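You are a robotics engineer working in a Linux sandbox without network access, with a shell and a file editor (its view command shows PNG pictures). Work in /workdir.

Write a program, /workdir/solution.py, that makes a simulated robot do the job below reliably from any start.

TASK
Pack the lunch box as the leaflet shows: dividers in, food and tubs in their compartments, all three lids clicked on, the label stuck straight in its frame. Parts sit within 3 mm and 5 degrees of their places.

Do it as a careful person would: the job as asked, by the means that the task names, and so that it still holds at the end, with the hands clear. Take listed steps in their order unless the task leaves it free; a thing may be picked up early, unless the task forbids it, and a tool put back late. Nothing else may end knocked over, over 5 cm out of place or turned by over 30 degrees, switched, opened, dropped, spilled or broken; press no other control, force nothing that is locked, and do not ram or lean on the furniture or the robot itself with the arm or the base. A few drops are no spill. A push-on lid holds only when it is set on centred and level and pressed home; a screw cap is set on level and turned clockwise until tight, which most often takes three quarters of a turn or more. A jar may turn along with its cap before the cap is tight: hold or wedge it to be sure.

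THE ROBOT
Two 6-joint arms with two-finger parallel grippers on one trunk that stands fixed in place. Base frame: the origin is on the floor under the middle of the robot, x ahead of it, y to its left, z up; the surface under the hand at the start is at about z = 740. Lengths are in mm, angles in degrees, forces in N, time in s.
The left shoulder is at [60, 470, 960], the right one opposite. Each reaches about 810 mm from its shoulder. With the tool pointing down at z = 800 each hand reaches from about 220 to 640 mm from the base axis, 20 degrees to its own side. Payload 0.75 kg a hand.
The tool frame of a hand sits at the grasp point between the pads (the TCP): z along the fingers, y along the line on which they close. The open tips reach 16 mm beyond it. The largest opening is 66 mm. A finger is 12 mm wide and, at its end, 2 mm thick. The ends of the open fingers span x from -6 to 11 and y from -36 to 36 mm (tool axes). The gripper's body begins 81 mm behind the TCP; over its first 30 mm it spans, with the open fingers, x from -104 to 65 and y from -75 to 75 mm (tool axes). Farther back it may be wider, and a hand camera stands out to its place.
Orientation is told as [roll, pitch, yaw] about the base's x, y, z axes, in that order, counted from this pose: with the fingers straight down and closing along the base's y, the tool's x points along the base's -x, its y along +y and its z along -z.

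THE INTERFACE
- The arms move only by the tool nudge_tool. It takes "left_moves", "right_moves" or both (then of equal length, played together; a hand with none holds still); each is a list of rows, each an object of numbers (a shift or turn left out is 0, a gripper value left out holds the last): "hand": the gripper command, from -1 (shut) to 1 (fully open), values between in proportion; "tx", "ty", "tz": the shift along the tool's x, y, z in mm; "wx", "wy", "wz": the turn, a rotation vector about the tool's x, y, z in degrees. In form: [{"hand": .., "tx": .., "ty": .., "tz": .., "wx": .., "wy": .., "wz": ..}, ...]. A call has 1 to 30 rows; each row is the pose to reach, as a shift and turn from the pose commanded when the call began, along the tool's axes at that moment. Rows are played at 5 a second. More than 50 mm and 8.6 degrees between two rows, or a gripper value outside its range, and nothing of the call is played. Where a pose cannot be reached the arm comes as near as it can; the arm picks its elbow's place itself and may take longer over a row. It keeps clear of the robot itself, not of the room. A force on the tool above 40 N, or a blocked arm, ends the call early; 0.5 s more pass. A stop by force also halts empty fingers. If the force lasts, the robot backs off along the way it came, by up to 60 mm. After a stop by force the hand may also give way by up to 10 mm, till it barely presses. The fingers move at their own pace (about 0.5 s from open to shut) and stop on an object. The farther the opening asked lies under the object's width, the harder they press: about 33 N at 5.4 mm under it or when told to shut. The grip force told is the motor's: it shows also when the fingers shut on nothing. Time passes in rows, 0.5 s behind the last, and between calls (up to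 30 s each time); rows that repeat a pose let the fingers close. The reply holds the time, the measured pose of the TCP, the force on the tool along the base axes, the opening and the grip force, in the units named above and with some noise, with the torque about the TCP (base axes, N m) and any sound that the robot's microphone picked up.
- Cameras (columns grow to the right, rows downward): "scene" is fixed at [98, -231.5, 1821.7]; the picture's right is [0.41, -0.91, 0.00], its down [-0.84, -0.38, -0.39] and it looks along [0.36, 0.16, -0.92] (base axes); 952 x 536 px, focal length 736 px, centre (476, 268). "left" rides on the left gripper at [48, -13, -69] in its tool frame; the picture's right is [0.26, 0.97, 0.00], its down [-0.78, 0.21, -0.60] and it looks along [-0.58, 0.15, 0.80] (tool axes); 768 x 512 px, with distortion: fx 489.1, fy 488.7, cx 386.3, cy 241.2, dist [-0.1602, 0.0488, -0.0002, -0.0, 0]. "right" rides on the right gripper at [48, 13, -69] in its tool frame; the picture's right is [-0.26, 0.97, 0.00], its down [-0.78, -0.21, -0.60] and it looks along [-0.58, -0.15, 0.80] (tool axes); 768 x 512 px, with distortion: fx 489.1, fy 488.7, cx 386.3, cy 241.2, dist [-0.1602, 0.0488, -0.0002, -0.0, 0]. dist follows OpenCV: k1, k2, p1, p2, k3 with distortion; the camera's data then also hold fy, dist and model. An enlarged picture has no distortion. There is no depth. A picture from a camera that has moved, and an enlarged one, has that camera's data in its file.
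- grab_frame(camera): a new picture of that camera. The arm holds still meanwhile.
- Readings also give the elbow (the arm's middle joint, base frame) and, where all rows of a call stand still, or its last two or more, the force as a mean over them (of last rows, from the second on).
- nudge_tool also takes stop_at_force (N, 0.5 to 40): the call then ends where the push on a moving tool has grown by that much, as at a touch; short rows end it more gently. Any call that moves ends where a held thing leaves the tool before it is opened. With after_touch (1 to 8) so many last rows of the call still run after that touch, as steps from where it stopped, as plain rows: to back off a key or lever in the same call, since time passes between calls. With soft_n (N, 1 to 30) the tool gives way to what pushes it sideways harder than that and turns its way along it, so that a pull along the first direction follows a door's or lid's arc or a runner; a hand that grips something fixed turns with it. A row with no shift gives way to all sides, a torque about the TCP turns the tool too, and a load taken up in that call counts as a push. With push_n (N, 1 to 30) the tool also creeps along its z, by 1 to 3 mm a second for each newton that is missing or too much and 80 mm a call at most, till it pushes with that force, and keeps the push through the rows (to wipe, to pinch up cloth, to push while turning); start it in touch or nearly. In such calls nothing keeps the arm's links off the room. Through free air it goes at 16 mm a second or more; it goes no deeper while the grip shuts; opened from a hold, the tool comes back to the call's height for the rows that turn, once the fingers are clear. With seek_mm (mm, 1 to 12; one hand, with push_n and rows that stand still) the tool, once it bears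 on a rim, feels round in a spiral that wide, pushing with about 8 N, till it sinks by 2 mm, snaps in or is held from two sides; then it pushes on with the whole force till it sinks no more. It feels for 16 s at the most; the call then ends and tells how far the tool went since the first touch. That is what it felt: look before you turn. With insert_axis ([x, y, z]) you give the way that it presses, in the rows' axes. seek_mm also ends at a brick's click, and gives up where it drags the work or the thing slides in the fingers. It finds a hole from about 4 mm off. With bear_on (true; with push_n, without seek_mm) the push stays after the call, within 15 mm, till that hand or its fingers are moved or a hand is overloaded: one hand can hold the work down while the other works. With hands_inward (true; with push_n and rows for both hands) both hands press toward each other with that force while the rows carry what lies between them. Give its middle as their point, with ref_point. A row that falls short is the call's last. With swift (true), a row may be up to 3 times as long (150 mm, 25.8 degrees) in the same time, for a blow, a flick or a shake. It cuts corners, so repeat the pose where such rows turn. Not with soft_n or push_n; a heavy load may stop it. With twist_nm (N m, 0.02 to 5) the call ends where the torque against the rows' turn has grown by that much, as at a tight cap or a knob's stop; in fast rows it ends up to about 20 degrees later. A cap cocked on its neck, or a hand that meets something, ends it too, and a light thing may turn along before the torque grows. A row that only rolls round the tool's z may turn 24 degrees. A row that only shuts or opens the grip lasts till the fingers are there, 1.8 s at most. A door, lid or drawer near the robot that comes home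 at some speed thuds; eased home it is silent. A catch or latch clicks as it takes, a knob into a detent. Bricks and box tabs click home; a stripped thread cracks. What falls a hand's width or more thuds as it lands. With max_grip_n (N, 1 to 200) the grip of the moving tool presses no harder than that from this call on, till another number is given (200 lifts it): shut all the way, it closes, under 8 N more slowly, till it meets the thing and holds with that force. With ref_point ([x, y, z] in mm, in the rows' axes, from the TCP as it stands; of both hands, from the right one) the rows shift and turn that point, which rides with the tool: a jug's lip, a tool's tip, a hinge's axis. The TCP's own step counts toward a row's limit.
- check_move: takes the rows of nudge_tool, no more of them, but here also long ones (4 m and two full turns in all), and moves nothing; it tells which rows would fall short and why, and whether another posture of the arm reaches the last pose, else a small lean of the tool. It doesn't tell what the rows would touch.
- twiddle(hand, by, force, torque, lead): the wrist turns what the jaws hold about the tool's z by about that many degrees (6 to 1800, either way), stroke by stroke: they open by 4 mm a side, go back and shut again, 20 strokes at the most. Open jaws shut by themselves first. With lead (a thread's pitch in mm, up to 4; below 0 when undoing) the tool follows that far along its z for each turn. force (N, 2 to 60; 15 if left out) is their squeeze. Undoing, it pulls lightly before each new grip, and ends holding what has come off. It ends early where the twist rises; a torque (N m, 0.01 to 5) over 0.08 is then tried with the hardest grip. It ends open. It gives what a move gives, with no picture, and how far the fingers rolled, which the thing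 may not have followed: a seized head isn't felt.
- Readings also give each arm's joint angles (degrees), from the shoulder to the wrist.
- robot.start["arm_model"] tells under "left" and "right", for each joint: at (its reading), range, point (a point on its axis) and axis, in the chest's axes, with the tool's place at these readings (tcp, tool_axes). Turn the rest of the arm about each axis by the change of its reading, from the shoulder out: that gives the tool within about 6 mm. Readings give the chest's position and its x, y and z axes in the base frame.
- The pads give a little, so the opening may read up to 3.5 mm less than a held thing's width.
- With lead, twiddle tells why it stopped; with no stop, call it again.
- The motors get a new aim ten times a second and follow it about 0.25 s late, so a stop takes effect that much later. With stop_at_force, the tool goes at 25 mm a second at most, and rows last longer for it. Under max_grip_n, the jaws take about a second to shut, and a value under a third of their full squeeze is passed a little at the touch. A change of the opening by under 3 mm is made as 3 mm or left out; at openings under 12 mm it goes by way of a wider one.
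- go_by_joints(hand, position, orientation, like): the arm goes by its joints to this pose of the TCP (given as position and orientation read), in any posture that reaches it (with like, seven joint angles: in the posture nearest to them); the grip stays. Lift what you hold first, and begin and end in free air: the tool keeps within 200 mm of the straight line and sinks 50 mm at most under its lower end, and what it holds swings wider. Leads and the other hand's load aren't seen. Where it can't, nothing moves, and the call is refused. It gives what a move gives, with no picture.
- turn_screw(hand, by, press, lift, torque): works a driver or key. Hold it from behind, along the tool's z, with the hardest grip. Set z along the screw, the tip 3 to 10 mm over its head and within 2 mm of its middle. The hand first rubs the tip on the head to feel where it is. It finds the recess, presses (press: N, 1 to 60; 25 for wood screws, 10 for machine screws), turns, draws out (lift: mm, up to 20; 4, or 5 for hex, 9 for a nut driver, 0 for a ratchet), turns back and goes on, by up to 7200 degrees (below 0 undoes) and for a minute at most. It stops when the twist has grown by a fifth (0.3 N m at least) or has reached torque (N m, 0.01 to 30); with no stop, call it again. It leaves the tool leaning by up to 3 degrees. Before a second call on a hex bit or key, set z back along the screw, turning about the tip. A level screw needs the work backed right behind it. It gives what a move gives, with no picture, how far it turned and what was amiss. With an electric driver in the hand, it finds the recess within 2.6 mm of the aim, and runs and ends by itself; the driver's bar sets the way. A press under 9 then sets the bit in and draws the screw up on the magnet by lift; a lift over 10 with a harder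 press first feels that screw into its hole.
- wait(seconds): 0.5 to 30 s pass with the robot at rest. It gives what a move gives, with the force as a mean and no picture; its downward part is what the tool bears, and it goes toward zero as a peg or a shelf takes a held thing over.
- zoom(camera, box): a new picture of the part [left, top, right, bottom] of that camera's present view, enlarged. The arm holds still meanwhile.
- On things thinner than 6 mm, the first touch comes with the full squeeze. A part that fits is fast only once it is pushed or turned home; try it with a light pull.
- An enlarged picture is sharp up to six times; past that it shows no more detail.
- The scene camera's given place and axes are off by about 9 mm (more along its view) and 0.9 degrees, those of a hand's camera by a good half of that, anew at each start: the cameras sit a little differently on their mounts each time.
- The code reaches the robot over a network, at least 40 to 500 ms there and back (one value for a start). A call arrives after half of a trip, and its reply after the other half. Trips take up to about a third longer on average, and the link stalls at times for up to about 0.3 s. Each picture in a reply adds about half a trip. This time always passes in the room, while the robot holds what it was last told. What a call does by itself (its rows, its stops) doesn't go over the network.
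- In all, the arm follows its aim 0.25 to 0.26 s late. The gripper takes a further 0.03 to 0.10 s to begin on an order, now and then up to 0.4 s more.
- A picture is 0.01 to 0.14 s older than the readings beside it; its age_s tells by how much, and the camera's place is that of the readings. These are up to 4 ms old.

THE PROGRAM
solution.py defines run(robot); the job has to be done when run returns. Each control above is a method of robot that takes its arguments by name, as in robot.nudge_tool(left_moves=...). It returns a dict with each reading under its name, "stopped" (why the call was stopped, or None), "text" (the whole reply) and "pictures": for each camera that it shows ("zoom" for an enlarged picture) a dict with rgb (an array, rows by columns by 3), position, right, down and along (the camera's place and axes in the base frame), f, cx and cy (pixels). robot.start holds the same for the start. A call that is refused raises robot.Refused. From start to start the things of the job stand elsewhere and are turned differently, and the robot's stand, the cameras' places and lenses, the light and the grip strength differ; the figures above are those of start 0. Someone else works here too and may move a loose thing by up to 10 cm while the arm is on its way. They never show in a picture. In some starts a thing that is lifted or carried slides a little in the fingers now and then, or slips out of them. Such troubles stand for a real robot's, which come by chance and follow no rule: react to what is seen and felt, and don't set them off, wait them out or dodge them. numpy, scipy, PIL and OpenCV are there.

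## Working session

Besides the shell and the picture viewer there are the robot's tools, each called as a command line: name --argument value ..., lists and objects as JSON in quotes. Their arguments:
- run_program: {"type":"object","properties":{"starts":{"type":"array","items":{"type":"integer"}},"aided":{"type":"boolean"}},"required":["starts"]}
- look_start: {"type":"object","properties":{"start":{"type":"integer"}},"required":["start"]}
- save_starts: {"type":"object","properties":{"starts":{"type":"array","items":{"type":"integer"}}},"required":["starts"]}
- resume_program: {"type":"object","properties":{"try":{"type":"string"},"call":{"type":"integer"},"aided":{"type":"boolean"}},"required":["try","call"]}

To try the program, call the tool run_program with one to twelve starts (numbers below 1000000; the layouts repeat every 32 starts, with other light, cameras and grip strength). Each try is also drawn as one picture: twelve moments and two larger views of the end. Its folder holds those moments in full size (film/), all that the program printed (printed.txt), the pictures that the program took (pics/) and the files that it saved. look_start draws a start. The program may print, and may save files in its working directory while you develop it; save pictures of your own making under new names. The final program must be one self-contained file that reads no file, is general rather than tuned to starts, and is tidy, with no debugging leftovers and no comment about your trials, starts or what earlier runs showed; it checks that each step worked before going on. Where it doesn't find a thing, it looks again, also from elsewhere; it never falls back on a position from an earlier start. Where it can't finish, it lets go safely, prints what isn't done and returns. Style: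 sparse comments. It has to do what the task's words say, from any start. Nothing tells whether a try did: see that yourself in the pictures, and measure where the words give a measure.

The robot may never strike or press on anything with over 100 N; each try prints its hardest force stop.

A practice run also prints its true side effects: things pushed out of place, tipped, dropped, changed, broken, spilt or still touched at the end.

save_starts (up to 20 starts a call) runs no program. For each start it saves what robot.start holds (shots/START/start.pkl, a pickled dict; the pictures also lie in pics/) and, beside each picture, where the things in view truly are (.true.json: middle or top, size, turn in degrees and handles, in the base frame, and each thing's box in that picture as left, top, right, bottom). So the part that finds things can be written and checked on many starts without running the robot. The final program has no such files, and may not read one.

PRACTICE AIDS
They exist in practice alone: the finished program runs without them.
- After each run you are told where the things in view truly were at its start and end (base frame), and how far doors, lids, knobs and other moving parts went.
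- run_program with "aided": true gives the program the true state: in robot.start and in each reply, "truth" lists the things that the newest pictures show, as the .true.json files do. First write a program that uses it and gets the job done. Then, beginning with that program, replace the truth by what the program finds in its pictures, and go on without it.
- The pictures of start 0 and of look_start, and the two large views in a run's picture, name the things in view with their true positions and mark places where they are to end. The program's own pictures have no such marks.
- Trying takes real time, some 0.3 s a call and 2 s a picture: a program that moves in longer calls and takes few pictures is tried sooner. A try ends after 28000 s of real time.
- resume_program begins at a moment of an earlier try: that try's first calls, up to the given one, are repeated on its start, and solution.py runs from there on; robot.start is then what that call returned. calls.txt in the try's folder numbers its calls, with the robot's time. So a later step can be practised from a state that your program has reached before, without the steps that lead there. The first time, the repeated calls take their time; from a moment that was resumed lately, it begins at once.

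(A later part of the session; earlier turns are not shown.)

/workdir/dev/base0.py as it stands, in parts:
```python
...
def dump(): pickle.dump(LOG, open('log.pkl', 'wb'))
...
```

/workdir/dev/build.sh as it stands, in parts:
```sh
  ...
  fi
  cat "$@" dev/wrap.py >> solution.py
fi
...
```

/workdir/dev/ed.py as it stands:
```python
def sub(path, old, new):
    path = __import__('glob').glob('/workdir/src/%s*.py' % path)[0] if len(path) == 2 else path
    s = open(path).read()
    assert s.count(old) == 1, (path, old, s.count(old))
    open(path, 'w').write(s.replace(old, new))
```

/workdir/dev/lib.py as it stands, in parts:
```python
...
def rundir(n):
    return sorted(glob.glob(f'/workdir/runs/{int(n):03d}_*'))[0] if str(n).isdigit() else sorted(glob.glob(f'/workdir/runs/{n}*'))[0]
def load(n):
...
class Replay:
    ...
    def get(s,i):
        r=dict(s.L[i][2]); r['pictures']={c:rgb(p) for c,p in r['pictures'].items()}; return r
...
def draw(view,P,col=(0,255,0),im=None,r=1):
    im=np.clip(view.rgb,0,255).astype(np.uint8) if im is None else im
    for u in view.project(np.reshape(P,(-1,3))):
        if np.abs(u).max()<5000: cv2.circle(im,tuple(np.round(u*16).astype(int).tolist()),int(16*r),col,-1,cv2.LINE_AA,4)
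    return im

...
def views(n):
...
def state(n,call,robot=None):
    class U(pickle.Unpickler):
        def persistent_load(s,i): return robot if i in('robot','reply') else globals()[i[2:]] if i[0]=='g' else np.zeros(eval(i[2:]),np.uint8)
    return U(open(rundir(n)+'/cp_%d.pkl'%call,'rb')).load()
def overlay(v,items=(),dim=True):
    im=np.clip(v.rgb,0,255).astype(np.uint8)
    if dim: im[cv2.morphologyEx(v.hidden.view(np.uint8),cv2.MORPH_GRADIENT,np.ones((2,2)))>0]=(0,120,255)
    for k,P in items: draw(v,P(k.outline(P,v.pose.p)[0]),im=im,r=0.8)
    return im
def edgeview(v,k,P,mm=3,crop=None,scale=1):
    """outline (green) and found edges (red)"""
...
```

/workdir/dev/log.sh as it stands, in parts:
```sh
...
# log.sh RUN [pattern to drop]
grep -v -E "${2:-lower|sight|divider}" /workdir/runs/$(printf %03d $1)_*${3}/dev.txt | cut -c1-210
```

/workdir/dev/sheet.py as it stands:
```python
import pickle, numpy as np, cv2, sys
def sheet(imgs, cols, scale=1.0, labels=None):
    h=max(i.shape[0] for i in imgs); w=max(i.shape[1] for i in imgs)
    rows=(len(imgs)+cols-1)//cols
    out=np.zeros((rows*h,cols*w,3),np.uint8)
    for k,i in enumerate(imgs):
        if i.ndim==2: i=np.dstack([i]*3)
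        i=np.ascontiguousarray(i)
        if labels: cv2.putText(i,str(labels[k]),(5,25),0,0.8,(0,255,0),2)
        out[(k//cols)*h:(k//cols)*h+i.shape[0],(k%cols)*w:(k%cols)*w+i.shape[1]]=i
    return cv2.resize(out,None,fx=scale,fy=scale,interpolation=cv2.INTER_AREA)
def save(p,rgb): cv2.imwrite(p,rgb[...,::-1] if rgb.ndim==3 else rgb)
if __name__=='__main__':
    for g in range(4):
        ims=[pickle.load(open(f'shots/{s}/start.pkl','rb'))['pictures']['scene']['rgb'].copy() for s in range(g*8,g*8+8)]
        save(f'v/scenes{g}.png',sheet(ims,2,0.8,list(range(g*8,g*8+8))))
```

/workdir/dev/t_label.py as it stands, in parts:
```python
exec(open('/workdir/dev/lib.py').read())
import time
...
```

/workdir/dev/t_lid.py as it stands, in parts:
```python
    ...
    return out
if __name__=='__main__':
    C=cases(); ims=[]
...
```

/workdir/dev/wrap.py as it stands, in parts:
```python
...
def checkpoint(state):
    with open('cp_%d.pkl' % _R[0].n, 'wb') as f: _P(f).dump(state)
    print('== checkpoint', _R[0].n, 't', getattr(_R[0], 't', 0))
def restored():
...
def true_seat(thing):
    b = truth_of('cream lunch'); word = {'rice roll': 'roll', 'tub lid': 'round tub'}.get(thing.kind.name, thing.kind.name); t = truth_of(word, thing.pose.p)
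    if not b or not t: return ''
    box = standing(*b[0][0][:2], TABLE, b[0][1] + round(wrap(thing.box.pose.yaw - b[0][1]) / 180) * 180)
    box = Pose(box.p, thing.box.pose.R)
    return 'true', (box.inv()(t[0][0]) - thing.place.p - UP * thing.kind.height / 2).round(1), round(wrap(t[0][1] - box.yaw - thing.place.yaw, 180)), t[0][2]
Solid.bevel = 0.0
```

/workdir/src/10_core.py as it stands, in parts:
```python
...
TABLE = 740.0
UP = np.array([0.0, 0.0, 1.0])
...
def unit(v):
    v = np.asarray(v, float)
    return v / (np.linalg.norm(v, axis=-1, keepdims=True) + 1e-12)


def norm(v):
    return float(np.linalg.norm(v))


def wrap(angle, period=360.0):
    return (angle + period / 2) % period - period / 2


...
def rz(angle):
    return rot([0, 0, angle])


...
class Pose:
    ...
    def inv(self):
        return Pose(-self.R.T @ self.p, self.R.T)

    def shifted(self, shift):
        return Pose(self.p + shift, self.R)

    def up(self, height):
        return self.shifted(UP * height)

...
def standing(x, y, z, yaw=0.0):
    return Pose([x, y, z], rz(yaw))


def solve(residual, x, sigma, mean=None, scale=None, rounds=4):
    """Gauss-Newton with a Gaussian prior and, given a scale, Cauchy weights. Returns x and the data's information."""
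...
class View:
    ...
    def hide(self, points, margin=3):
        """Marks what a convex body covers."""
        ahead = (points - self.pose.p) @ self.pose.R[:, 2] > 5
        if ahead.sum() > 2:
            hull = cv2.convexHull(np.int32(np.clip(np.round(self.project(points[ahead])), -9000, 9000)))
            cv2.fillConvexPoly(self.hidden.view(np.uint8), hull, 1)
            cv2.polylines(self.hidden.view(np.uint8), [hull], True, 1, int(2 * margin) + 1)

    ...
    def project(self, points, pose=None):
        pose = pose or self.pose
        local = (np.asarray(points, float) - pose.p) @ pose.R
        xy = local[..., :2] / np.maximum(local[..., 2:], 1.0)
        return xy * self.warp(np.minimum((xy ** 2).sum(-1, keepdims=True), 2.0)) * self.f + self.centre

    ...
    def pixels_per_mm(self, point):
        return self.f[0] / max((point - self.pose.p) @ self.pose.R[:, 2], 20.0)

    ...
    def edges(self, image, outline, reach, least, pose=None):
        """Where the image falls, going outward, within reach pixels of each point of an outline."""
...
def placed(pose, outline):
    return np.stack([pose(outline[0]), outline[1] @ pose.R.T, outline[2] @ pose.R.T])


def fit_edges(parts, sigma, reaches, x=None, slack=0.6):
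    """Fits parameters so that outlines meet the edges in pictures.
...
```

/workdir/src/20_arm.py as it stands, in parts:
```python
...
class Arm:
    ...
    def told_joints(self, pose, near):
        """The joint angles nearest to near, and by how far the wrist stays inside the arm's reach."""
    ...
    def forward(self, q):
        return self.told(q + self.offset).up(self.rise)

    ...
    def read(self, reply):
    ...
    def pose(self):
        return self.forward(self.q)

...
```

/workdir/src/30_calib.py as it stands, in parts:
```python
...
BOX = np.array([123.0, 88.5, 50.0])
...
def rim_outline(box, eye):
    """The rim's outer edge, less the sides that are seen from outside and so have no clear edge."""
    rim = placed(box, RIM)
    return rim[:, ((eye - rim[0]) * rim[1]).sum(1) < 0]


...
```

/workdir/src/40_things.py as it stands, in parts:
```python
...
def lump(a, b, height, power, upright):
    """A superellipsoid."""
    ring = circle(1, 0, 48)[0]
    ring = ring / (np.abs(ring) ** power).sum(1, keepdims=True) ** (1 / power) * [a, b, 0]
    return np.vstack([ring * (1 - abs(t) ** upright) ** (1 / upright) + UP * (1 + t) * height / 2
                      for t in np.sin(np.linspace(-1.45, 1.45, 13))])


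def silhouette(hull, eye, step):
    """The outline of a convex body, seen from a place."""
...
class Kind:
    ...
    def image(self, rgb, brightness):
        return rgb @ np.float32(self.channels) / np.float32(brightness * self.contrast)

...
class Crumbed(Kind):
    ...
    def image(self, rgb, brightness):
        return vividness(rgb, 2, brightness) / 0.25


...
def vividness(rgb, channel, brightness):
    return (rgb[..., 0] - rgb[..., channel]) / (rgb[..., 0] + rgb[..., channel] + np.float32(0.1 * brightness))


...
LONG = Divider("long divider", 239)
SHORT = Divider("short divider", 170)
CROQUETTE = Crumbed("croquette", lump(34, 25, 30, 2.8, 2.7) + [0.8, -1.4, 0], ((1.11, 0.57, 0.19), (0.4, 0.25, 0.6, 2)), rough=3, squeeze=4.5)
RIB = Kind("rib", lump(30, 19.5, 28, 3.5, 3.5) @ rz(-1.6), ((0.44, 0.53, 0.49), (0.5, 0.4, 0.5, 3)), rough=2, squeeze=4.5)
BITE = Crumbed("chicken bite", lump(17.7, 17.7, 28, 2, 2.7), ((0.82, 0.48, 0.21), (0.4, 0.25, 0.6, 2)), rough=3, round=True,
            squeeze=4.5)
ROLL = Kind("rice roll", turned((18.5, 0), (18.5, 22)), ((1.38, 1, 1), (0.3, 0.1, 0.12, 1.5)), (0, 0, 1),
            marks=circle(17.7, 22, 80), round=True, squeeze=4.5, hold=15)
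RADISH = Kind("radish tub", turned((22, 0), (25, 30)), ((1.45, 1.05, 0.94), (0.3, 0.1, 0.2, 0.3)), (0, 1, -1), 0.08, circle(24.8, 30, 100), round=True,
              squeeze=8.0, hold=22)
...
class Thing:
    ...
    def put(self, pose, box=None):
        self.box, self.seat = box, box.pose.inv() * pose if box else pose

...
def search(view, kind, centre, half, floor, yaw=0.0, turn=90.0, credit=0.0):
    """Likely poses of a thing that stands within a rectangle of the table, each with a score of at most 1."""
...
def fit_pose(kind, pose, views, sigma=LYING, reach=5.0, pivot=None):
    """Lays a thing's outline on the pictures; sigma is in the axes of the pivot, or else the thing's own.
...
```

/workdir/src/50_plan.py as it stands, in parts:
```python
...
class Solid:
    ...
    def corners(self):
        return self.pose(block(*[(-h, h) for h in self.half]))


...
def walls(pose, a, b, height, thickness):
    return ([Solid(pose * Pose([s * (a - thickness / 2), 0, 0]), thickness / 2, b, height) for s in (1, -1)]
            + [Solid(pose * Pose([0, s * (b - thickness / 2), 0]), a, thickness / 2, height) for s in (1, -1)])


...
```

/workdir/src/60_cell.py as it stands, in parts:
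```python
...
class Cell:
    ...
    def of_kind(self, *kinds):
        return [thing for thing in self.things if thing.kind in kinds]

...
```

```bash
cd /workdir && cat > dev/t_trim.py <<'EOF'
exec(open('/workdir/dev/lib.py').read())
import re
def nums(s): return np.array([float(x) for x in re.findall(r'-?\d+\.?\d*(?:e-?\d+)?',s)])
def cases(run):
    L=load(run); V=views(run); st=dict(L[0][2]); box=None; cp=None; name=side=None
    for line in open(rundir(run)+'/dev.txt'):
        if line.startswith('== checkpoint'): cp=int(line.split()[2])
        m=re.match(r'\[(\d+)\] (.*) (left|right) (boxed|relay)',line)
        if m: name,side=m[2],m[3]
        if 'sight box' in line:
            v=nums(line.split('sight box')[1].split('score')[0]); box=standing(*v[:3],v[3])
        if 'in hand' in line:
            call=int(line[1:line.index(']')]); p=nums(line.split('vis')[1].split('[')[1].split(']')[0])
            c=state(run,cp); c.box.put(box); arm=c.left if side=='left' else c.right
            v=V[call]; arm.q=arm.told_joints((v.pose*arm.mount.inv()).up(-arm.rise),arm.q*0)[0]-arm.offset
            arm.width=L[call-2][2].get(side+'_width',arm.width)
            yield call,name,c,arm,v,p,L
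def trim(c,arm,view,sigma,load_pose=None,reaches=(28,14,6,3),show=None):
    eye=view.pose.p
    red=cv2.GaussianBlur(vividness(view.rgb,1,view.brightness),(0,0),1.0)/0.3
    parts=[(cv2.GaussianBlur(view.grey,(0,0),1.0)/(0.08*view.brightness),rim_outline(c.box.pose,eye))]
    for d in c.of_kind(LONG,SHORT):
        if d.box:
            o=placed(d.pose,silhouette(d.kind.hull,d.pose.inv()(eye),3.0)); parts.append((red,o))
    def cam(y): return (arm.forward(arm.q+y[:6])*arm.mount).shifted(y[6:])
    y,info,hits,n=fit_edges([(view,im,0.25,lambda y,o=o:placed(view.pose*cam(y).inv(),o)) for im,o in parts],sigma,reaches,slack=1.5)
    if show is not None:
        im=overlay(view)
        for _,o in parts:
            draw(view,o[0],(0,0,255),im,1.5); draw(view,placed(view.pose*cam(y).inv(),o)[0],(0,255,0),im,1.5)
        show.append(im)
    return y,cam(y)*view.pose.inv(),hits,n
if __name__=='__main__':
  E=[]
  for run in sys.argv[1:]:
    ims=[];labels=[]
    for call,name,c,arm,v,p,L in cases(run):
        if 'divider' in name: continue
        kind=[t.kind for t in c.things if t.kind.name==name][0]
        T=v.truth; word={'rice roll':'roll'}.get(name,name)
        t=min([t for t in T if word in t['name']],key=lambda t:norm(np.array(t['centre'])-p))
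        b=[t for t in L[call-1][2]['truth'] if 'cream lunch' in t['name']][0]
        tb=Pose([*b['centre'][:2],TABLE],c.box.pose.R)
        v.hide(Pose(p)(kind.hull*1.0) if kind.round else Pose(p,c.box.pose.R)(kind.hull),12)
        for o in c.things:
            if o.box and o.kind not in (LONG,SHORT): v.hide(o.pose(o.kind.hull),8)
        y,D,hits,n=trim(c,arm,v,[0.3,0.2,0.25,0.7,0.7,0.7,0.7,0.7,0.7],show=ims); labels.append(call)
        mid=p+UP*kind.height/2; true=tb.inv()(t['centre'])
        e0=c.box.pose.inv()(mid)-true; e1=c.box.pose.inv()(D(mid))-true; E.append(np.r_[e0,e1])
        print(run[4:],call,name[:9].ljust(9),arm.side[0],e0.round(1),e1.round(1),y.round(1),hits,n)
    save('v/trim_%s.png'%run[4:],sheet(ims[:12],4,0.5,labels))
  print(np.sqrt(np.mean(np.square(E),0)))
EOF
python3 dev/t_trim.py 037_start0 037_start2 037_start8 037_start31
```

```text
start0 176 croquette r [ 0.8  2.  -1.1] [ 0.7  1.7 -1.2] [ 0.   0.  -0.  -0.   0.1  0.1  0.   0.1  0. ] 51 78
start0 215 rib       r [2.7 0.2 2.3] [ 2.7 -0.1  2.1] [ 0.   0.   0.  -0.1 -0.   0.1 -0.1 -0.  -0. ] 85 146
start0 252 chicken b r [ 2.5 -2.4 -0.3] [ 2.7 -2.6 -0.7] [-0.   0.   0.   0.1  0.  -0.   0.  -0.  -0. ] 76 141
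start0 287 chicken b r [ 0.1 -0.8 -0.2] [ 0.3 -0.7 -0.7] [-0.   0.   0.  -0.1 -0.1 -0.2  0.  -0.  -0.1] 40 152
start2 159 croquette r [ 0.1 -0.8 -1.3] [-0.1 -0.3 -1.6] [ 0.   0.1 -0.1 -0.1 -0.   0.1  0.2  0.2 -0. ] 106 167
start2 199 rib       r [-1.   1.1  2.1] [-1.1  1.5  1.9] [ 0.   0.1 -0.1 -0.1  0.1  0.1  0.2  0.2 -0. ] 101 157
start2 218 rib       r [1.5 0.8 1. ] [1.6 1.  1. ] [-0.  -0.   0.  -0.1 -0.   0.1 -0.  -0.   0. ] 69 118
start2 240 rib       r [1.5 0.3 1.3] [1.3 0.3 1.3] [ 0.  -0.  -0.  -0.1 -0.   0.1 -0.   0.   0. ] 75 127
start2 263 chicken b r [-1.4  0.2 -1.8] [-1.2  0.3 -1.7] [ 0.1  0.  -0.1 -0.2  0.3  0.2  0.   0.2 -0. ] 73 141
start2 299 chicken b r [ 0.4  1.1 -0.7] [ 1.   1.3 -0.5] [-0.  -0.  -0.  -0.1  0.1  0.1  0.   0.   0. ] 67 94
start2 335 chicken b r [ 0.   0.1 -1.8] [ 0.3  0.2 -1.4] [ 0.  -0.1  0.1 -0.2 -0.1  0.3 -0.3 -0.1  0.1] 57 95
start2 359 rice roll r [ 1.2 -0.4  0.4] [ 1.1 -0.4 -0.2] [-0.   0.1  0.   0.  -0.1 -0.1  0.   0.  -0.1] 72 113
start2 393 rice roll r [2.1 0.3 0.2] [ 2.   0.3 -0.4] [ 0.   0.   0.1 -0.1 -0.2 -0.  -0.1 -0.1 -0.1] 77 176
start2 428 radish tu r [ 0.8 -0.8  1.5] [ 0.9 -0.6  1.3] [-0.   0.   0.   0.1 -0.1 -0.  -0.  -0.1 -0. ] 81 171
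start8 153 croquette r [-0.2  1.5 -0.6] [ 0.1  1.  -1.4] [-0.   0.1  0.1 -0.1 -0.1  0.1 -0.  -0.  -0.1] 160 228
start8 187 rib       r [-1.1  0.9  2.3] [-1.1  0.6  1.8] [-0.   0.   0.1 -0.  -0.1  0.  -0.1 -0.1 -0.1] 122 175
start8 209 rib       r [-1.7  1.5  2.2] [-1.5  1.3  1.4] [-0.   0.1  0.1 -0.  -0.1  0.   0.  -0.  -0.1] 126 180
start8 229 rib       r [-0.1  0.9  2.2] [-0.   0.7  1.5] [-0.   0.   0.1  0.  -0.1 -0.  -0.  -0.1 -0.1] 132 184
start8 246 chicken b r [-1.  -0.5 -1.6] [-0.7 -0.1 -1.7] [-0.   0.  -0.   0.1 -0.1 -0.   0.1  0.  -0.1] 74 144
start8 276 chicken b r [-0.1  0.2 -1.5] [-0.5  0.7 -1.6] [ 0.1  0.  -0.   0.1 -0.   0.   0.   0.  -0. ] 27 60
start8 308 chicken b r [-0.5 -1.1 -0. ] [-0.  -1.5 -0.5] [-0.2 -0.   0.1  0.5 -0.3 -0.6 -0.2 -0.4 -0.1] 65 106
start8 329 rice roll r [-0.7  1.7 -0.6] [-0.1  0.7 -0.7] [-0.2 -0.   0.   0.1  0.1 -0.4  0.2 -0.2  0. ] 102 180
start8 346 rice roll r [-0.4  1.2 -0.2] [ 0.2  0.6 -0.3] [-0.1  0.  -0.   0.1  0.  -0.3  0.2 -0.1 -0. ] 98 174
start8 376 rice roll r [ 0.   2.9 -0.2] [ 0.4  1.9 -0.5] [-0.2 -0.   0.1  0.2 -0.  -0.4  0.1 -0.3 -0. ] 68 178
start8 411 rice roll r [-0.1  1.9 -1. ] [ 0.2  1.1 -1.3] [-0.1  0.   0.   0.   0.  -0.2  0.  -0.1 -0. ] 91 201
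start8 446 radish tu r [-0.2  0.4  1.5] [ 0.5 -0.1  1. ] [-0.2  0.   0.1  0.1 -0.2 -0.2 -0.  -0.2 -0.1] 145 192
start31 144 croquette l [-1.5  0.2 -1.1] [-1.1  0.6 -0.8] [ 0.   0.  -0.1 -0.1  0.1  0.2  0.2 -0.3  0. ] 112 169
start31 168 croquette l [-1.7  0.6 -1.7] [-1.   1.1 -1.4] [ 0.   0.  -0.1 -0.1  0.   0.1  0.2 -0.3  0. ] 129 196
start31 196 rib       l [-1.7 -0.1  1.4] [-0.8  0.1  1.7] [ 0.1  0.  -0.1 -0.3 -0.1  0.3  0.1 -0.3  0. ] 78 116
start31 221 rib       r [ 2.  -0.7  1.2] [ 1.9 -0.4  0.7] [ 0.   0.1 -0.  -0.2 -0.   0.3  0.1  0.2 -0.1] 63 109
start31 280 chicken b r [ 0.4 -2.  -1.7] [ 0.8 -0.4 -1.8] [-0.1  0.1 -0.1 -0.2  0.1  0.1  0.2  0.3 -0.1] 52 116
start31 302 chicken b l [-2.7 -1.4  0.3] [-2.8 -1.2  0.3] [-0. -0. -0. -0.  0. -0.  0. -0.  0.] 16 39
start31 322 chicken b r [ 0.2 -2.4  0.6] [ 0.8 -0.6  0.8] [-0.1  0.  -0.1 -0.3  0.   0.2  0.2  0.1 -0.1] 64 96
start31 345 chicken b r [ 0.2 -2.1 -0.1] [ 0.9 -0.4  0.3] [-0.1  0.  -0.1 -0.3  0.1  0.2  0.1  0.1 -0.1] 63 95
start31 366 chicken b r [ 1.2 -3.3  1.4] [ 1.9 -1.3  1.3] [-0.2  0.1 -0.  -0.2 -0.1  0.2  0.2  0.  -0.1] 59 90
start31 391 chicken b r [ 0.3 -4.1  1.6] [ 1.  -2.4  1.7] [-0.2  0.  -0.1 -0.2  0.   0.2  0.2  0.1 -0.1] 62 94
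[1.24 1.53 1.34 1.24 1.04 1.24]
```

```bash
cd /workdir && python3 - <<'EOF'
import cv2
a=cv2.imread('v/trim_start0.png'); b=cv2.imread('v/trim_start31.png'); print(a.shape,b.shape)
import numpy as np
cv2.imwrite('v/a.png',np.vstack([a,b[256:768]]))
EOF
```

```text
(256, 1536, 3) (768, 1536, 3)
```

View /workdir/v/a.png

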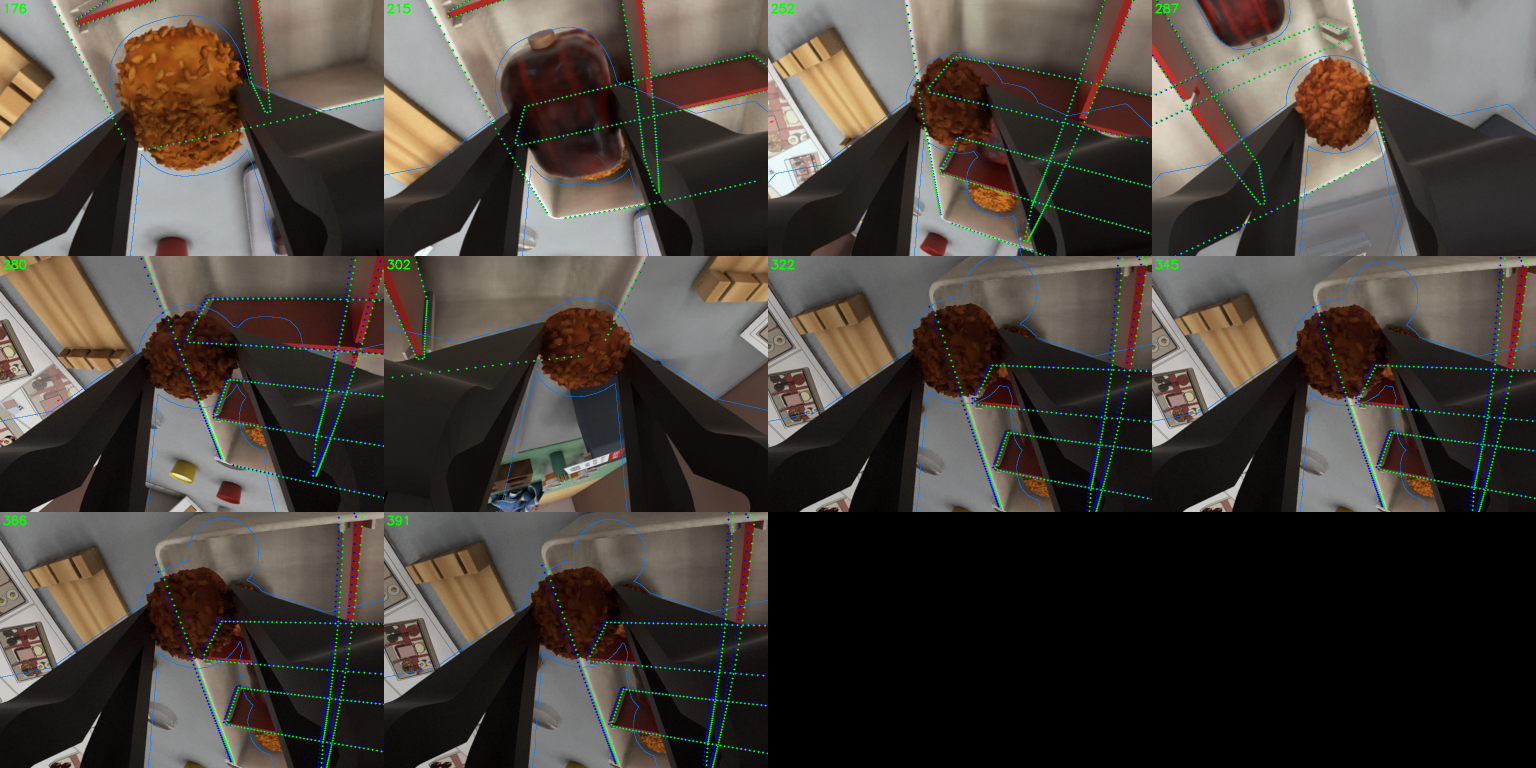

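```bash
cd /workdir && ls runs/037_start8 | grep -v cp_; cat runs/037_start8/printed.txt | tail -5; python3 - <<'EOF'
exec(open('/workdir/dev/lib.py').read())
for run in ('037_start0','037_start2','037_start8','037_start31'):
    L=load(run)
    for i,(name,kw,r) in enumerate(L):
        if name=='nudge_tool' and kw.get('max_grip_n',200)<6:
            s='left' if 'left_moves' in kw else 'right'
            seq=[(x[2][s+'_width'],x[2][s+'_finger_force']) for x in L[i:i+7] if x[0]=='nudge_tool' and s+'_width' in x[2]][:4]
            if run[4:] in('start2','start8'): print(run[4:],i,s[0],'from %.0f'%([x for x in L[:i] if s+'_width' in x[2]][-1][2][s+'_width']),'dt %.1f'%(r['time_s']-[x for x in L[:i] if 'time_s' in x[2]][-1][2]['time_s']),seq)
EOF
```

```text
calls.txt
dev.txt
film
film.png
log.pkl
pics
printed.txt
solution.py
views.pkl
start2 140 l from 61 dt 2.4 [(43.5, 3.2), (43.5, 3.6), (43.5, 3.6), (43.5, 3.2)]
start2 155 r from 61 dt 2.4 [(43.5, 3.6), (43.5, 3.6), (43.5, 3.4), (43.5, 3.2)]
start2 181 l from 51 dt 2.2 [(36.3, 3.4), (36.3, 3.5), (36.3, 2.8), (36.3, 3.5)]
start2 195 r from 52 dt 2.3 [(35.6, 5.0), (35.6, 5.5), (35.6, 6.0), (35.6, 5.2)]
start2 215 r from 44 dt 1.8 [(35.9, 5.1), (35.9, 5.5), (35.9, 5.9), (35.9, 5.3)]
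start2 237 r from 43 dt 2.1 [(36.1, 5.2), (36.1, 4.6), (36.1, 4.8), (36.1, 4.8)]
start2 260 r from 40 dt 1.9 [(30.6, 5.3), (30.6, 5.2), (30.6, 5.3), (30.6, 5.0)]
start2 280 l from 46 dt 2.8 [(30.6, 4.8), (30.6, 4.2), (30.6, 5.1), (30.4, 4.2)]
start2 296 r from 47 dt 2.4 [(31.5, 3.2), (31.5, 3.4), (31.5, 2.8), (31.5, 3.8)]
start2 315 l from 48 dt 2.4 [(29.9, 4.0), (29.9, 4.4), (29.9, 5.0), (29.9, 4.8)]
start2 332 r from 46 dt 2.2 [(32.7, 4.4), (32.7, 4.6), (32.7, 4.2), (32.7, 4.1)]
start2 356 r from 51 dt 2.2 [(34.0, 2.5), (29.9, 4.3), (29.9, 4.6), (29.9, 4.2)]
start2 378 r from 51 dt 3.0 [(30.6, 10.4), (51.3, 0.2), (51.3, 0.0), (51.3, 0.1)]
start2 390 r from 51 dt 2.4 [(32.2, 9.5), (31.3, 3.0), (31.3, 3.4), (31.3, 2.9)]
start8 136 l from 61 dt 1.9 [(43.0, 8.2), (43.2, 4.6), (43.2, 4.5), (43.2, 4.5)]
start8 150 r from 61 dt 2.0 [(42.7, 4.2), (42.7, 4.9), (42.7, 4.3), (42.7, 3.9)]
start8 169 l from 52 dt 2.0 [(36.0, 5.4), (36.0, 5.4), (36.0, 6.0), (36.0, 5.8)]
start8 184 r from 51 dt 1.8 [(35.8, 6.0), (35.8, 6.2), (35.8, 6.0), (35.8, 6.4)]
start8 206 r from 47 dt 1.6 [(36.0, 6.4), (36.0, 5.8), (36.0, 5.8), (36.0, 6.0)]
start8 226 r from 47 dt 1.6 [(36.5, 4.0), (36.5, 4.4), (36.5, 4.0), (36.5, 4.0)]
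start8 243 r from 48 dt 2.1 [(31.0, 3.7), (30.7, 3.2), (30.7, 3.4), (30.7, 3.1)]
start8 261 l from 46 dt 1.7 [(33.8, 2.5), (33.8, 2.9), (33.8, 2.8), (33.8, 3.1)]
start8 273 r from 47 dt 1.8 [(32.6, 2.9), (32.6, 3.0), (32.6, 2.5), (32.6, 2.8)]
start8 290 l from 47 dt 1.9 [(33.1, 4.9), (33.1, 5.3), (33.1, 5.1), (33.1, 5.5)]
start8 305 r from 47 dt 1.8 [(33.1, 5.2), (33.1, 5.1), (33.1, 4.4), (33.1, 5.2)]
start8 326 r from 51 dt 2.0 [(33.6, 2.3), (30.7, 5.0), (30.7, 5.7), (30.7, 5.2)]
start8 343 r from 42 dt 1.3 [(32.6, 7.7), (30.7, 5.4), (30.7, 4.8), (30.7, 5.3)]
start8 373 r from 51 dt 1.9 [(32.4, 4.7), (32.2, 3.3), (32.2, 3.4), (32.2, 2.9)]
start8 391 r from 43 dt 2.4 [(30.5, 13.4), (41.8, 0.0), (41.8, 0.0), (41.8, 0.1)]
start8 398 r from 42 dt 2.0 [(30.2, 1.0), (42.0, 0.0), (42.0, 0.0), (42.0, 0.1)]
start8 408 r from 42 dt 1.4 [(32.2, 8.4), (31.2, 3.8), (31.2, 4.1), (31.2, 4.2)]
```

```bash
cd /workdir && cat > dev/t_rib.py <<'EOF'
exec(open('/workdir/dev/t_trim.py').read().split("if __name__")[0])
ims=[];labels=[]
for run,calls in (('037_start2',[207,209,192,176]),('037_start8',[196,198,181,166]),('037_start31',[231,211,188]),('037_start0',[223])):
    V=views(run)
    for call in calls:
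        v=V[call]; t=[t for t in v.truth if 'rib' in t['name']][0]
        P=standing(*t['centre'][:2],t['centre'][2]-14,t['yaw'])
        f=search(v,RIB,P.p,12,P.p[2],P.yaw,3,0.35)[0][1]
        f=fit_pose(RIB,f,[v],reach=2.5)[0]
        ims.append(edgeview(v,RIB,f,3,crop=380)); labels.append(call)
print(t)
save('v/a.png',sheet([cv2.copyMakeBorder(i,0,380-i.shape[0],0,380-i.shape[1],0) for i in ims],4,1,labels))
EOF
python3 dev/t_rib.py
```

```text
{'name': 'glazed rib', 'centre': [468.0, -154.0, 758.0], 'size': [63.0, 38.0, 28.0], 'yaw': -92.0, 'tilt': 0, 'foot_top_z': [744.0, 772.0]}
```

View /workdir/v/a.png

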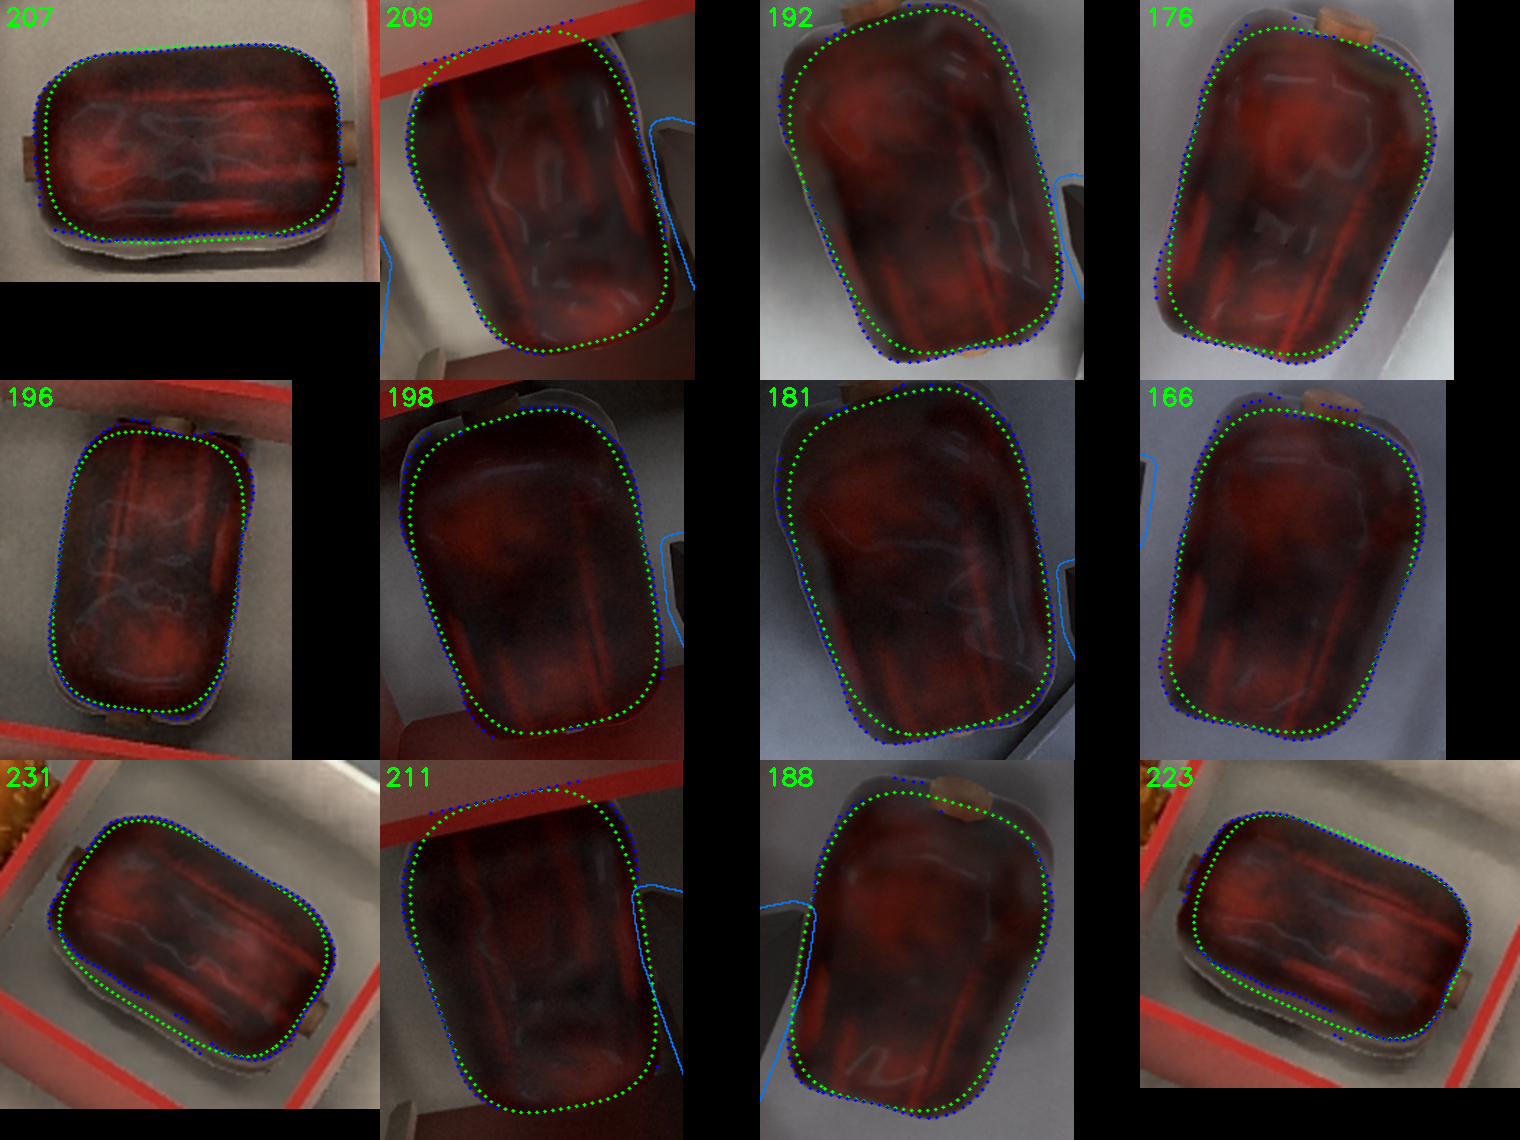

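```bash
cd /workdir && python3 - <<'EOF'
exec(open('dev/ed.py').read())
sub('dev/wrap.py',"    box = Pose(box.p, thing.box.pose.R)\n","    box = standing(*box.p, box.yaw + 0.5 * np.clip(wrap(thing.box.pose.yaw - box.yaw), -0.5, 0.5))\n")
EOF
cat > dev/mkdata.py <<'EOF'
exec(open('/workdir/dev/t_trim.py').read().split("if __name__")[0])
# dataset of crops: (word, camera, view, start pose, tight prior?, run, call)
out=[]
for run in sys.argv[1:]:
    try: V=views(run); L=load(run)
    except Exception as e: print(run,e); continue
    txt=open(rundir(run)+'/dev.txt').read()
    boxes={int(m[1]):nums(m[2]) for m in re.finditer(r'\[(\d+)\]\s+sight box (.*?) score',txt)}
    lies=sorted({int(m[1]) for m in re.finditer(r'\[(\d+)\]\s+lies',txt)})
    last={}
    for call in lies:
        if call not in V or call not in boxes: continue
        v=V[call]; b=boxes[call]; box=standing(*b[:3],b[3]); tb=[t for t in v.truth if 'cream lunch' in t['name']][0]
        ty=tb['yaw']+round(wrap(box.yaw-tb['yaw'])/180)*180; T=standing(*tb['centre'][:2],TABLE,ty+0.5*np.clip(wrap(box.yaw-ty),-.5,.5))
        for t in v.truth:
            for w in ('croq','rib','bite','roll','radish','sauce'):
                if w in t['name'] and 'lid' not in t['name']:
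                    P=T.inv()*standing(*t['centre'][:2],744,t['yaw'])
                    if (abs(P.p[:2])<BOX[:2]).all() and t['tilt']<3 and abs(t['foot_top_z'][0]-744)<1.5:
                        key=(w,tuple(np.round(P.p[:2]/20)))
                        if key in last and norm(last[key].p-P.p)<1.2 and abs(wrap(last[key].yaw-P.yaw))<2: continue
                        last[key]=P; out.append((w,'scene',run,call,(box*P).p,(box*P).yaw,0.5,b))
    for m in re.finditer(r'\[(\d+)\]\s+sight (croquette|rib|chicken bite|rice roll) (.*?) score.*\n\[\d+\]\s+spot',txt):
        call=int(m[1]); p=nums(m[3]); w={'croquette':'croq','rib':'rib','chicken bite':'bite','rice roll':'roll'}[m[2]]
        if call in V:
            ts=[t for t in V[call].truth if w in t['name']]
            if ts:
                t=min(ts,key=lambda t:norm(np.array(t['centre'])-p[:3])); bb=boxes[max(k for k in boxes if k<call)] if boxes and min(boxes)<call else None
                inside=bb is not None and (abs(standing(*bb[:3],bb[3]).inv()(p[:3])[:2])<BOX[:2]).all()
                if not inside and t['tilt']<3: out.append((w,'hand',run,call,p[:3],t['yaw'],9.0,None))
pickle.dump(out,open('/workdir/dev/food.pkl','wb'))
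import collections; print(collections.Counter((o[0],o[1]) for o in out))
EOF
python3 dev/mkdata.py $(ls runs | grep -E "^0(2[0-9]|3[0-9])_")
```

```text
030_start2 [Errno 2] No such file or directory: '/workdir/runs/030_start2/views.pkl'
Counter({('bite', 'hand'): 19, ('bite', 'scene'): 12, ('rib', 'scene'): 11, ('croq', 'scene'): 10, ('rib', 'hand'): 9, ('croq', 'hand'): 8, ('roll', 'scene'): 5, ('roll', 'hand'): 5, ('radish', 'scene'): 3, ('sauce', 'scene'): 1})
```

```bash
cd /workdir && cat > dev/t_shape.py <<'EOF'
exec(open('/workdir/dev/lib.py').read())
D=pickle.load(open('/workdir/dev/food.pkl','rb')); VV={}
def data(w):
    out=[]
    for o in D:
        if o[0]==w:
            if o[2] not in VV: VV[o[2]]=views(o[2])
            v=VV[o[2]][o[3]]; P=standing(*o[4],o[5])
            if o[7] is not None:
                box=standing(*o[7][:3],o[7][3])
                for s in walls(box,*BOX,3):
                    if (v.pose.p-s.pose.p)@unit((s.pose.p-box.p)*[1,1,0])>0: v.hide(s.corners(),2)
                v.hide(box.up(4)(LONG.hull),4)
                for x in (-40,40): v.hide((box*standing(x,0,4,90))(SHORT.hull),4)
            out.append((v,P,o[6],o))
    return out
def shape(p,cut):
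    a,b,h,power,upright,ox,oy,yaw=p
    H=lump(a,b,h,power,upright); H=H[H[:,2]>cut]
    return H@rz(yaw).T+[ox,oy,0]
def fit(kind,w,p0,free,cut,rounds=5):
    S=data(w); p=np.array(p0,float); X=np.zeros((len(S),3))
    imgs=[cv2.GaussianBlur(kind.image(v.rgb,v.brightness),(0,0),max(0.5,0.2*kind.rough*v.pixels_per_mm(P.p))) for v,P,_,_ in S]
    for it in range(rounds):
        rows=[];res=[];own=[]
        for k,((v,P,sg,_),im) in enumerate(zip(S,imgs)):
            sc=v.pixels_per_mm(P.p); Q=P*standing(X[k,0],X[k,1],0,X[k,2])
            o=placed(Q,silhouette(shape(p,cut),Q.inv()(v.pose.p),1.5))
            ok,uv,n,_=v.edges(im,o,round(3*sc),0.3/max(1,0.25*kind.rough*sc)); uv,n=uv[ok],n[ok]
            def f(p,x):
                Q=P*standing(x[0],x[1],0,x[2]); return (v.project(Q(shape(p,cut)))@n.T).max(0)/sc
            r=f(p,X[k])-(uv*n).sum(1)/sc; base=f(p,X[k]); J=np.zeros((len(r),8+3*len(S)))
            for j in free: J[:,j]=(f(p+0.1*np.eye(8)[j],X[k])-base)/0.1
            for j in range(3): J[:,8+3*k+j]=(f(p,X[k]+0.1*np.eye(3)[j])-base)/0.1
            wt=1/(1+(r/1.5)**2)*8/len(r); rows.append(J*np.sqrt(wt)[:,None]); res.append(r*np.sqrt(wt)); own.append(np.sqrt(np.mean(r**2)))
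        J=np.vstack(rows); r=np.concatenate(res); sig=np.r_[[3,3,3,1,1,2,2,3],np.concatenate([[s[2],s[2],0.4] for s in S])]
        x=np.r_[p-p0,X.ravel()]; dx=-np.linalg.solve(J.T@J/0.25+np.diag(1/sig**2),J.T@r/0.25+x/sig**2); p+=dx[:8]; X+=dx[8:].reshape(-1,3)
    print(w,'cut',cut,p,'rms',np.mean(own).round(2)); return p,S
def check(kind,S,show=False):
    E=[];ims=[]
    for v,P,sg,o in S:
        f=search(v,kind,P.p,8,P.p[2],P.yaw,4,0.35)[0][1]; f,ft,vis=fit_pose(kind,f,[v],reach=2.5)
        if sg<1:
            box=standing(*o[7][:3],o[7][3]); e=box.R.T@(f.p-P.p); E.append(np.r_[e[:2],0 if kind.round else wrap(f.yaw-P.yaw,180)])
            if show: print('  ',o[2],o[3],E[-1].round(1),'%.2f %.2f'%(ft,vis))
        ims.append(edgeview(v,kind,f,3,crop=250))
    print(kind.name,'mean',np.mean(E,0),'sd',np.std(E,0)); return ims
if __name__=='__main__':
    for cut in (0,8,12,15):
        p,S=fit(RIB,'rib',[31,19.5,28,3.5,3.5,0,0,0],range(8),cut)
        k=copy.copy(RIB); k.hull=shape(p,cut); check(k,S)
    for cut in (0,8):
        p,S=fit(CROQUETTE,'croq',[34,25,30,2.8,2.7,0.8,-1.4,0],range(8),cut)
        k=copy.copy(CROQUETTE); k.hull=shape(p,cut); check(k,S)
    check(CROQUETTE,S)
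    for cut in (0,8):
        p,S=fit(BITE,'bite',[17.7,17.7,28,2,2.7,0,0,0],[0,1,2,4,5,6],cut)
    check(BITE,S,True); check(ROLL,data('roll'),True); check(RADISH,data('radish'),True)
EOF
python3 dev/t_shape.py
```

```text
rib cut 0 [31.09 19.3  35.41  4.63  2.19  0.21  0.44  0.18] rms 0.75
rib mean [0.08 0.13 0.09] sd [0.49 0.4  0.32]
rib cut 8 [31.1  19.33 35.59  4.6   2.15  0.23  0.42  0.17] rms 0.73
rib mean [0.06 0.14 0.13] sd [0.5  0.4  0.34]
rib cut 12 [30.99 19.28 33.2   4.69  2.58  0.27  0.53  0.07] rms 0.78
rib mean [ 0.13  0.19 -0.04] sd [0.51 0.44 0.32]
rib cut 15 [31.12 19.44 28.95  4.68  3.88  0.22  0.24  0.13] rms 0.64
rib mean [0.02 0.09 0.12] sd [0.51 0.36 0.39]
croq cut 0 [34.05 26.27 28.05  2.5   2.83  0.57 -1.06 -0.12] rms 0.87
croquette mean [-0.04  0.03 -0.11] sd [0.47 0.62 0.44]
croq cut 8 [34.08 26.31 28.24  2.5   2.75  0.57 -1.04 -0.24] rms 0.89
croquette mean [-0.01 -0.04 -0.04] sd [0.46 0.59 0.6 ]
croquette mean [0.22 0.18 0.19] sd [0.53 0.63 0.7 ]
bite cut 0 [17.71 18.76 26.28  2.    2.65  0.05  0.27  0.  ] rms 0.77
bite cut 8 [17.62 18.6  27.01  2.    2.79  0.13  0.22  0.  ] rms 0.79
   037_start0 262 [0.7 0.3 0. ] 0.99 0.78
   037_start0 298 [ 0.9 -0.6  0. ] 0.93 0.86
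   037_start2 273 [0.5 0.7 0. ] 0.99 0.78
   037_start2 307 [-0.3  0.2  0. ] 1.00 1.00
   037_start2 344 [0.  0.4 0. ] 1.00 0.83
   037_start31 290 [ 0.8 -0.5  0. ] 0.99 0.78
   037_start31 313 [ 0.7 -0.8  0. ] 0.97 1.00
   037_start31 333 [-0.2 -1.1  0. ] 0.98 1.00
   037_start31 378 [0.8 0.8 0. ] 1.01 0.77
   037_start8 254 [ 0.1 -0.9  0. ] 0.98 0.68
   037_start8 283 [-0.2 -0.3  0. ] 0.97 1.00
   037_start8 317 [-0.6  0.3  0. ] 1.00 1.00
chicken bite mean [ 0.26 -0.13  0.  ] sd [0.48 0.63 0.  ]
   037_start2 368 [ 0.7 -0.6  0. ] 0.94 1.00
   037_start2 402 [-0.1 -0.5  0. ] 1.00 0.84
   037_start8 337 [ 0.4 -0.8  0. ] 1.00 1.00
   037_start8 384 [0.1 0.1 0. ] 1.00 1.00
   037_start8 420 [-0.2  0.3  0. ] 1.00 1.00
rice roll mean [ 0.18 -0.31  0.  ] sd [0.33 0.44 0.  ]
   022_start2 178 [-0.  -0.3  0. ] 1.00 1.00
   037_start2 437 [0.5 0.3 0. ] 1.00 1.00
   037_start8 454 [0.1 0.1 0. ] 1.00 1.00
radish tub mean [0.2  0.02 0.  ] sd [0.2  0.24 0.  ]
```

```bash
cd /workdir && python3 - <<'EOF'
s=open('dev/t_trim.py').read()
s=s.replace("yield call,name,c,arm,v,p,L","d=nums(line.split('in hand')[1].split(']')[0]); arm.prior=p-arm.pose.R@d[:3]\n            yield call,name,c,arm,v,p,L")
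s=s.replace("tb=Pose([*b['centre'][:2],TABLE],c.box.pose.R)","ty=b['yaw']+round(wrap(c.box.pose.yaw-b['yaw'])/180)*180; tb=standing(*b['centre'][:2],TABLE,ty+0.5*np.clip(wrap(c.box.pose.yaw-ty),-.5,.5))")
s=s.replace("e0=c.box.pose.inv()(mid)-true; e1=c.box.pose.inv()(D(mid))-true; E.append(np.r_[e0,e1])","pm=arm.prior+UP*kind.height/2; e0=c.box.pose.inv()(D(pm))-true; e1=c.box.pose.inv()(D(mid))-true; E.append(np.r_[e0,e1,c.box.pose.inv()(pm)-true])")
s=s.replace("e0.round(1),e1.round(1),y.round(1),hits,n","e0.round(1),e1.round(1)")
open('dev/t_trim.py','w').write(s)
EOF
python3 dev/t_trim.py 037_start0 037_start2 037_start8 037_start31
```

```text
start0 176 croquette r [ 0.2 -0.4 -0. ] [ 0.   0.5 -1.2]
start0 215 rib       r [ 2.4 -0.2  0.8] [ 2.2 -0.2  2.1]
start0 252 chicken b r [ 0.7 -0.5 -1.1] [ 1.9 -1.9 -0.7]
start0 287 chicken b r [-0.4 -2.1  1.3] [ 0.  -0.5 -0.7]
start2 159 croquette r [-0.3 -0.5 -1. ] [-0.  -0.2 -1.6]
start2 199 rib       r [ 1.1  0.6 -1.2] [-0.7  1.5  1.9]
start2 218 rib       r [ 3.8  0.9 -0.5] [2.  1.1 1. ]
start2 240 rib       r [ 2.7  0.4 -0.5] [1.8 0.3 1.3]
start2 263 chicken b r [-0.5 -0.5 -2.1] [-0.6 -0.3 -1.7]
start2 299 chicken b r [ 1.5 -0.9 -0.5] [ 1.5  0.4 -0.5]
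start2 335 chicken b r [ 0.1 -1.3 -0.6] [ 0.4 -0.3 -1.4]
start2 359 rice roll r [-0.2  2.6 -0.7] [ 0.7  0.1 -0.2]
start2 393 rice roll r [ 0.6  1.5 -1.9] [ 1.8  0.8 -0.4]
start2 428 radish tu r [-0.2  0.5 -1.4] [ 0.6 -0.6  1.3]
start8 153 croquette r [-0.4  0.6 -2.1] [ 0.1  1.  -1.4]
start8 187 rib       r [ 0.6  0.2 -1. ] [-1.1  0.6  1.8]
start8 209 rib       r [-0.5  0.9 -1.1] [-1.5  1.3  1.4]
start8 229 rib       r [ 1.1  0.1 -0.7] [-0.   0.7  1.5]
start8 246 chicken b r [-2.6 -0.6 -2.2] [-0.7 -0.1 -1.7]
start8 276 chicken b r [-1.3 -0.  -1.4] [-0.5  0.7 -1.6]
start8 308 chicken b r [-0.1 -1.2 -1.1] [-0.  -1.5 -0.5]
start8 329 rice roll r [-0.3  0.8 -0.2] [-0.1  0.7 -0.7]
start8 346 rice roll r [ 0.2  0.3 -0.5] [ 0.2  0.7 -0.3]
start8 376 rice roll r [-0.2  1.4 -0.8] [ 0.4  2.  -0.5]
start8 411 rice roll r [-0.2 -0.6 -1.2] [ 0.2  1.1 -1.3]
start8 446 radish tu r [ 0.5 -0.2 -0.9] [ 0.5 -0.1  1. ]
start31 144 croquette l [-3.3 -0.6  0.4] [-1.4  0.1 -0.8]
start31 168 croquette l [-3.1  0.5 -0.6] [-1.   1.1 -1.4]
start31 196 rib       l [ 0.9 -0.1  0.6] [-0.8  0.1  1.7]
start31 221 rib       r [ 3.8 -0.2 -1.5] [ 1.9 -0.4  0.7]
start31 280 chicken b r [ 2.2 -1.9 -1.6] [ 0.9 -0.5 -1.8]
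start31 302 chicken b l [-4.6 -2.4  0.4] [-2.8 -1.3  0.3]
start31 322 chicken b r [-0.9 -1.5  0.7] [ 0.9 -0.7  0.8]
start31 345 chicken b r [-0.8 -1.3 -0.1] [ 1.  -0.5  0.3]
start31 366 chicken b r [ 3.2 -0.4 -0.3] [ 1.4 -0.5  1.3]
start31 391 chicken b r [ 0.9 -1.6  0.6] [ 0.5 -1.6  1.7]
[1.8  1.07 1.08 1.15 0.88 1.24 1.84 1.58 0.92]
```

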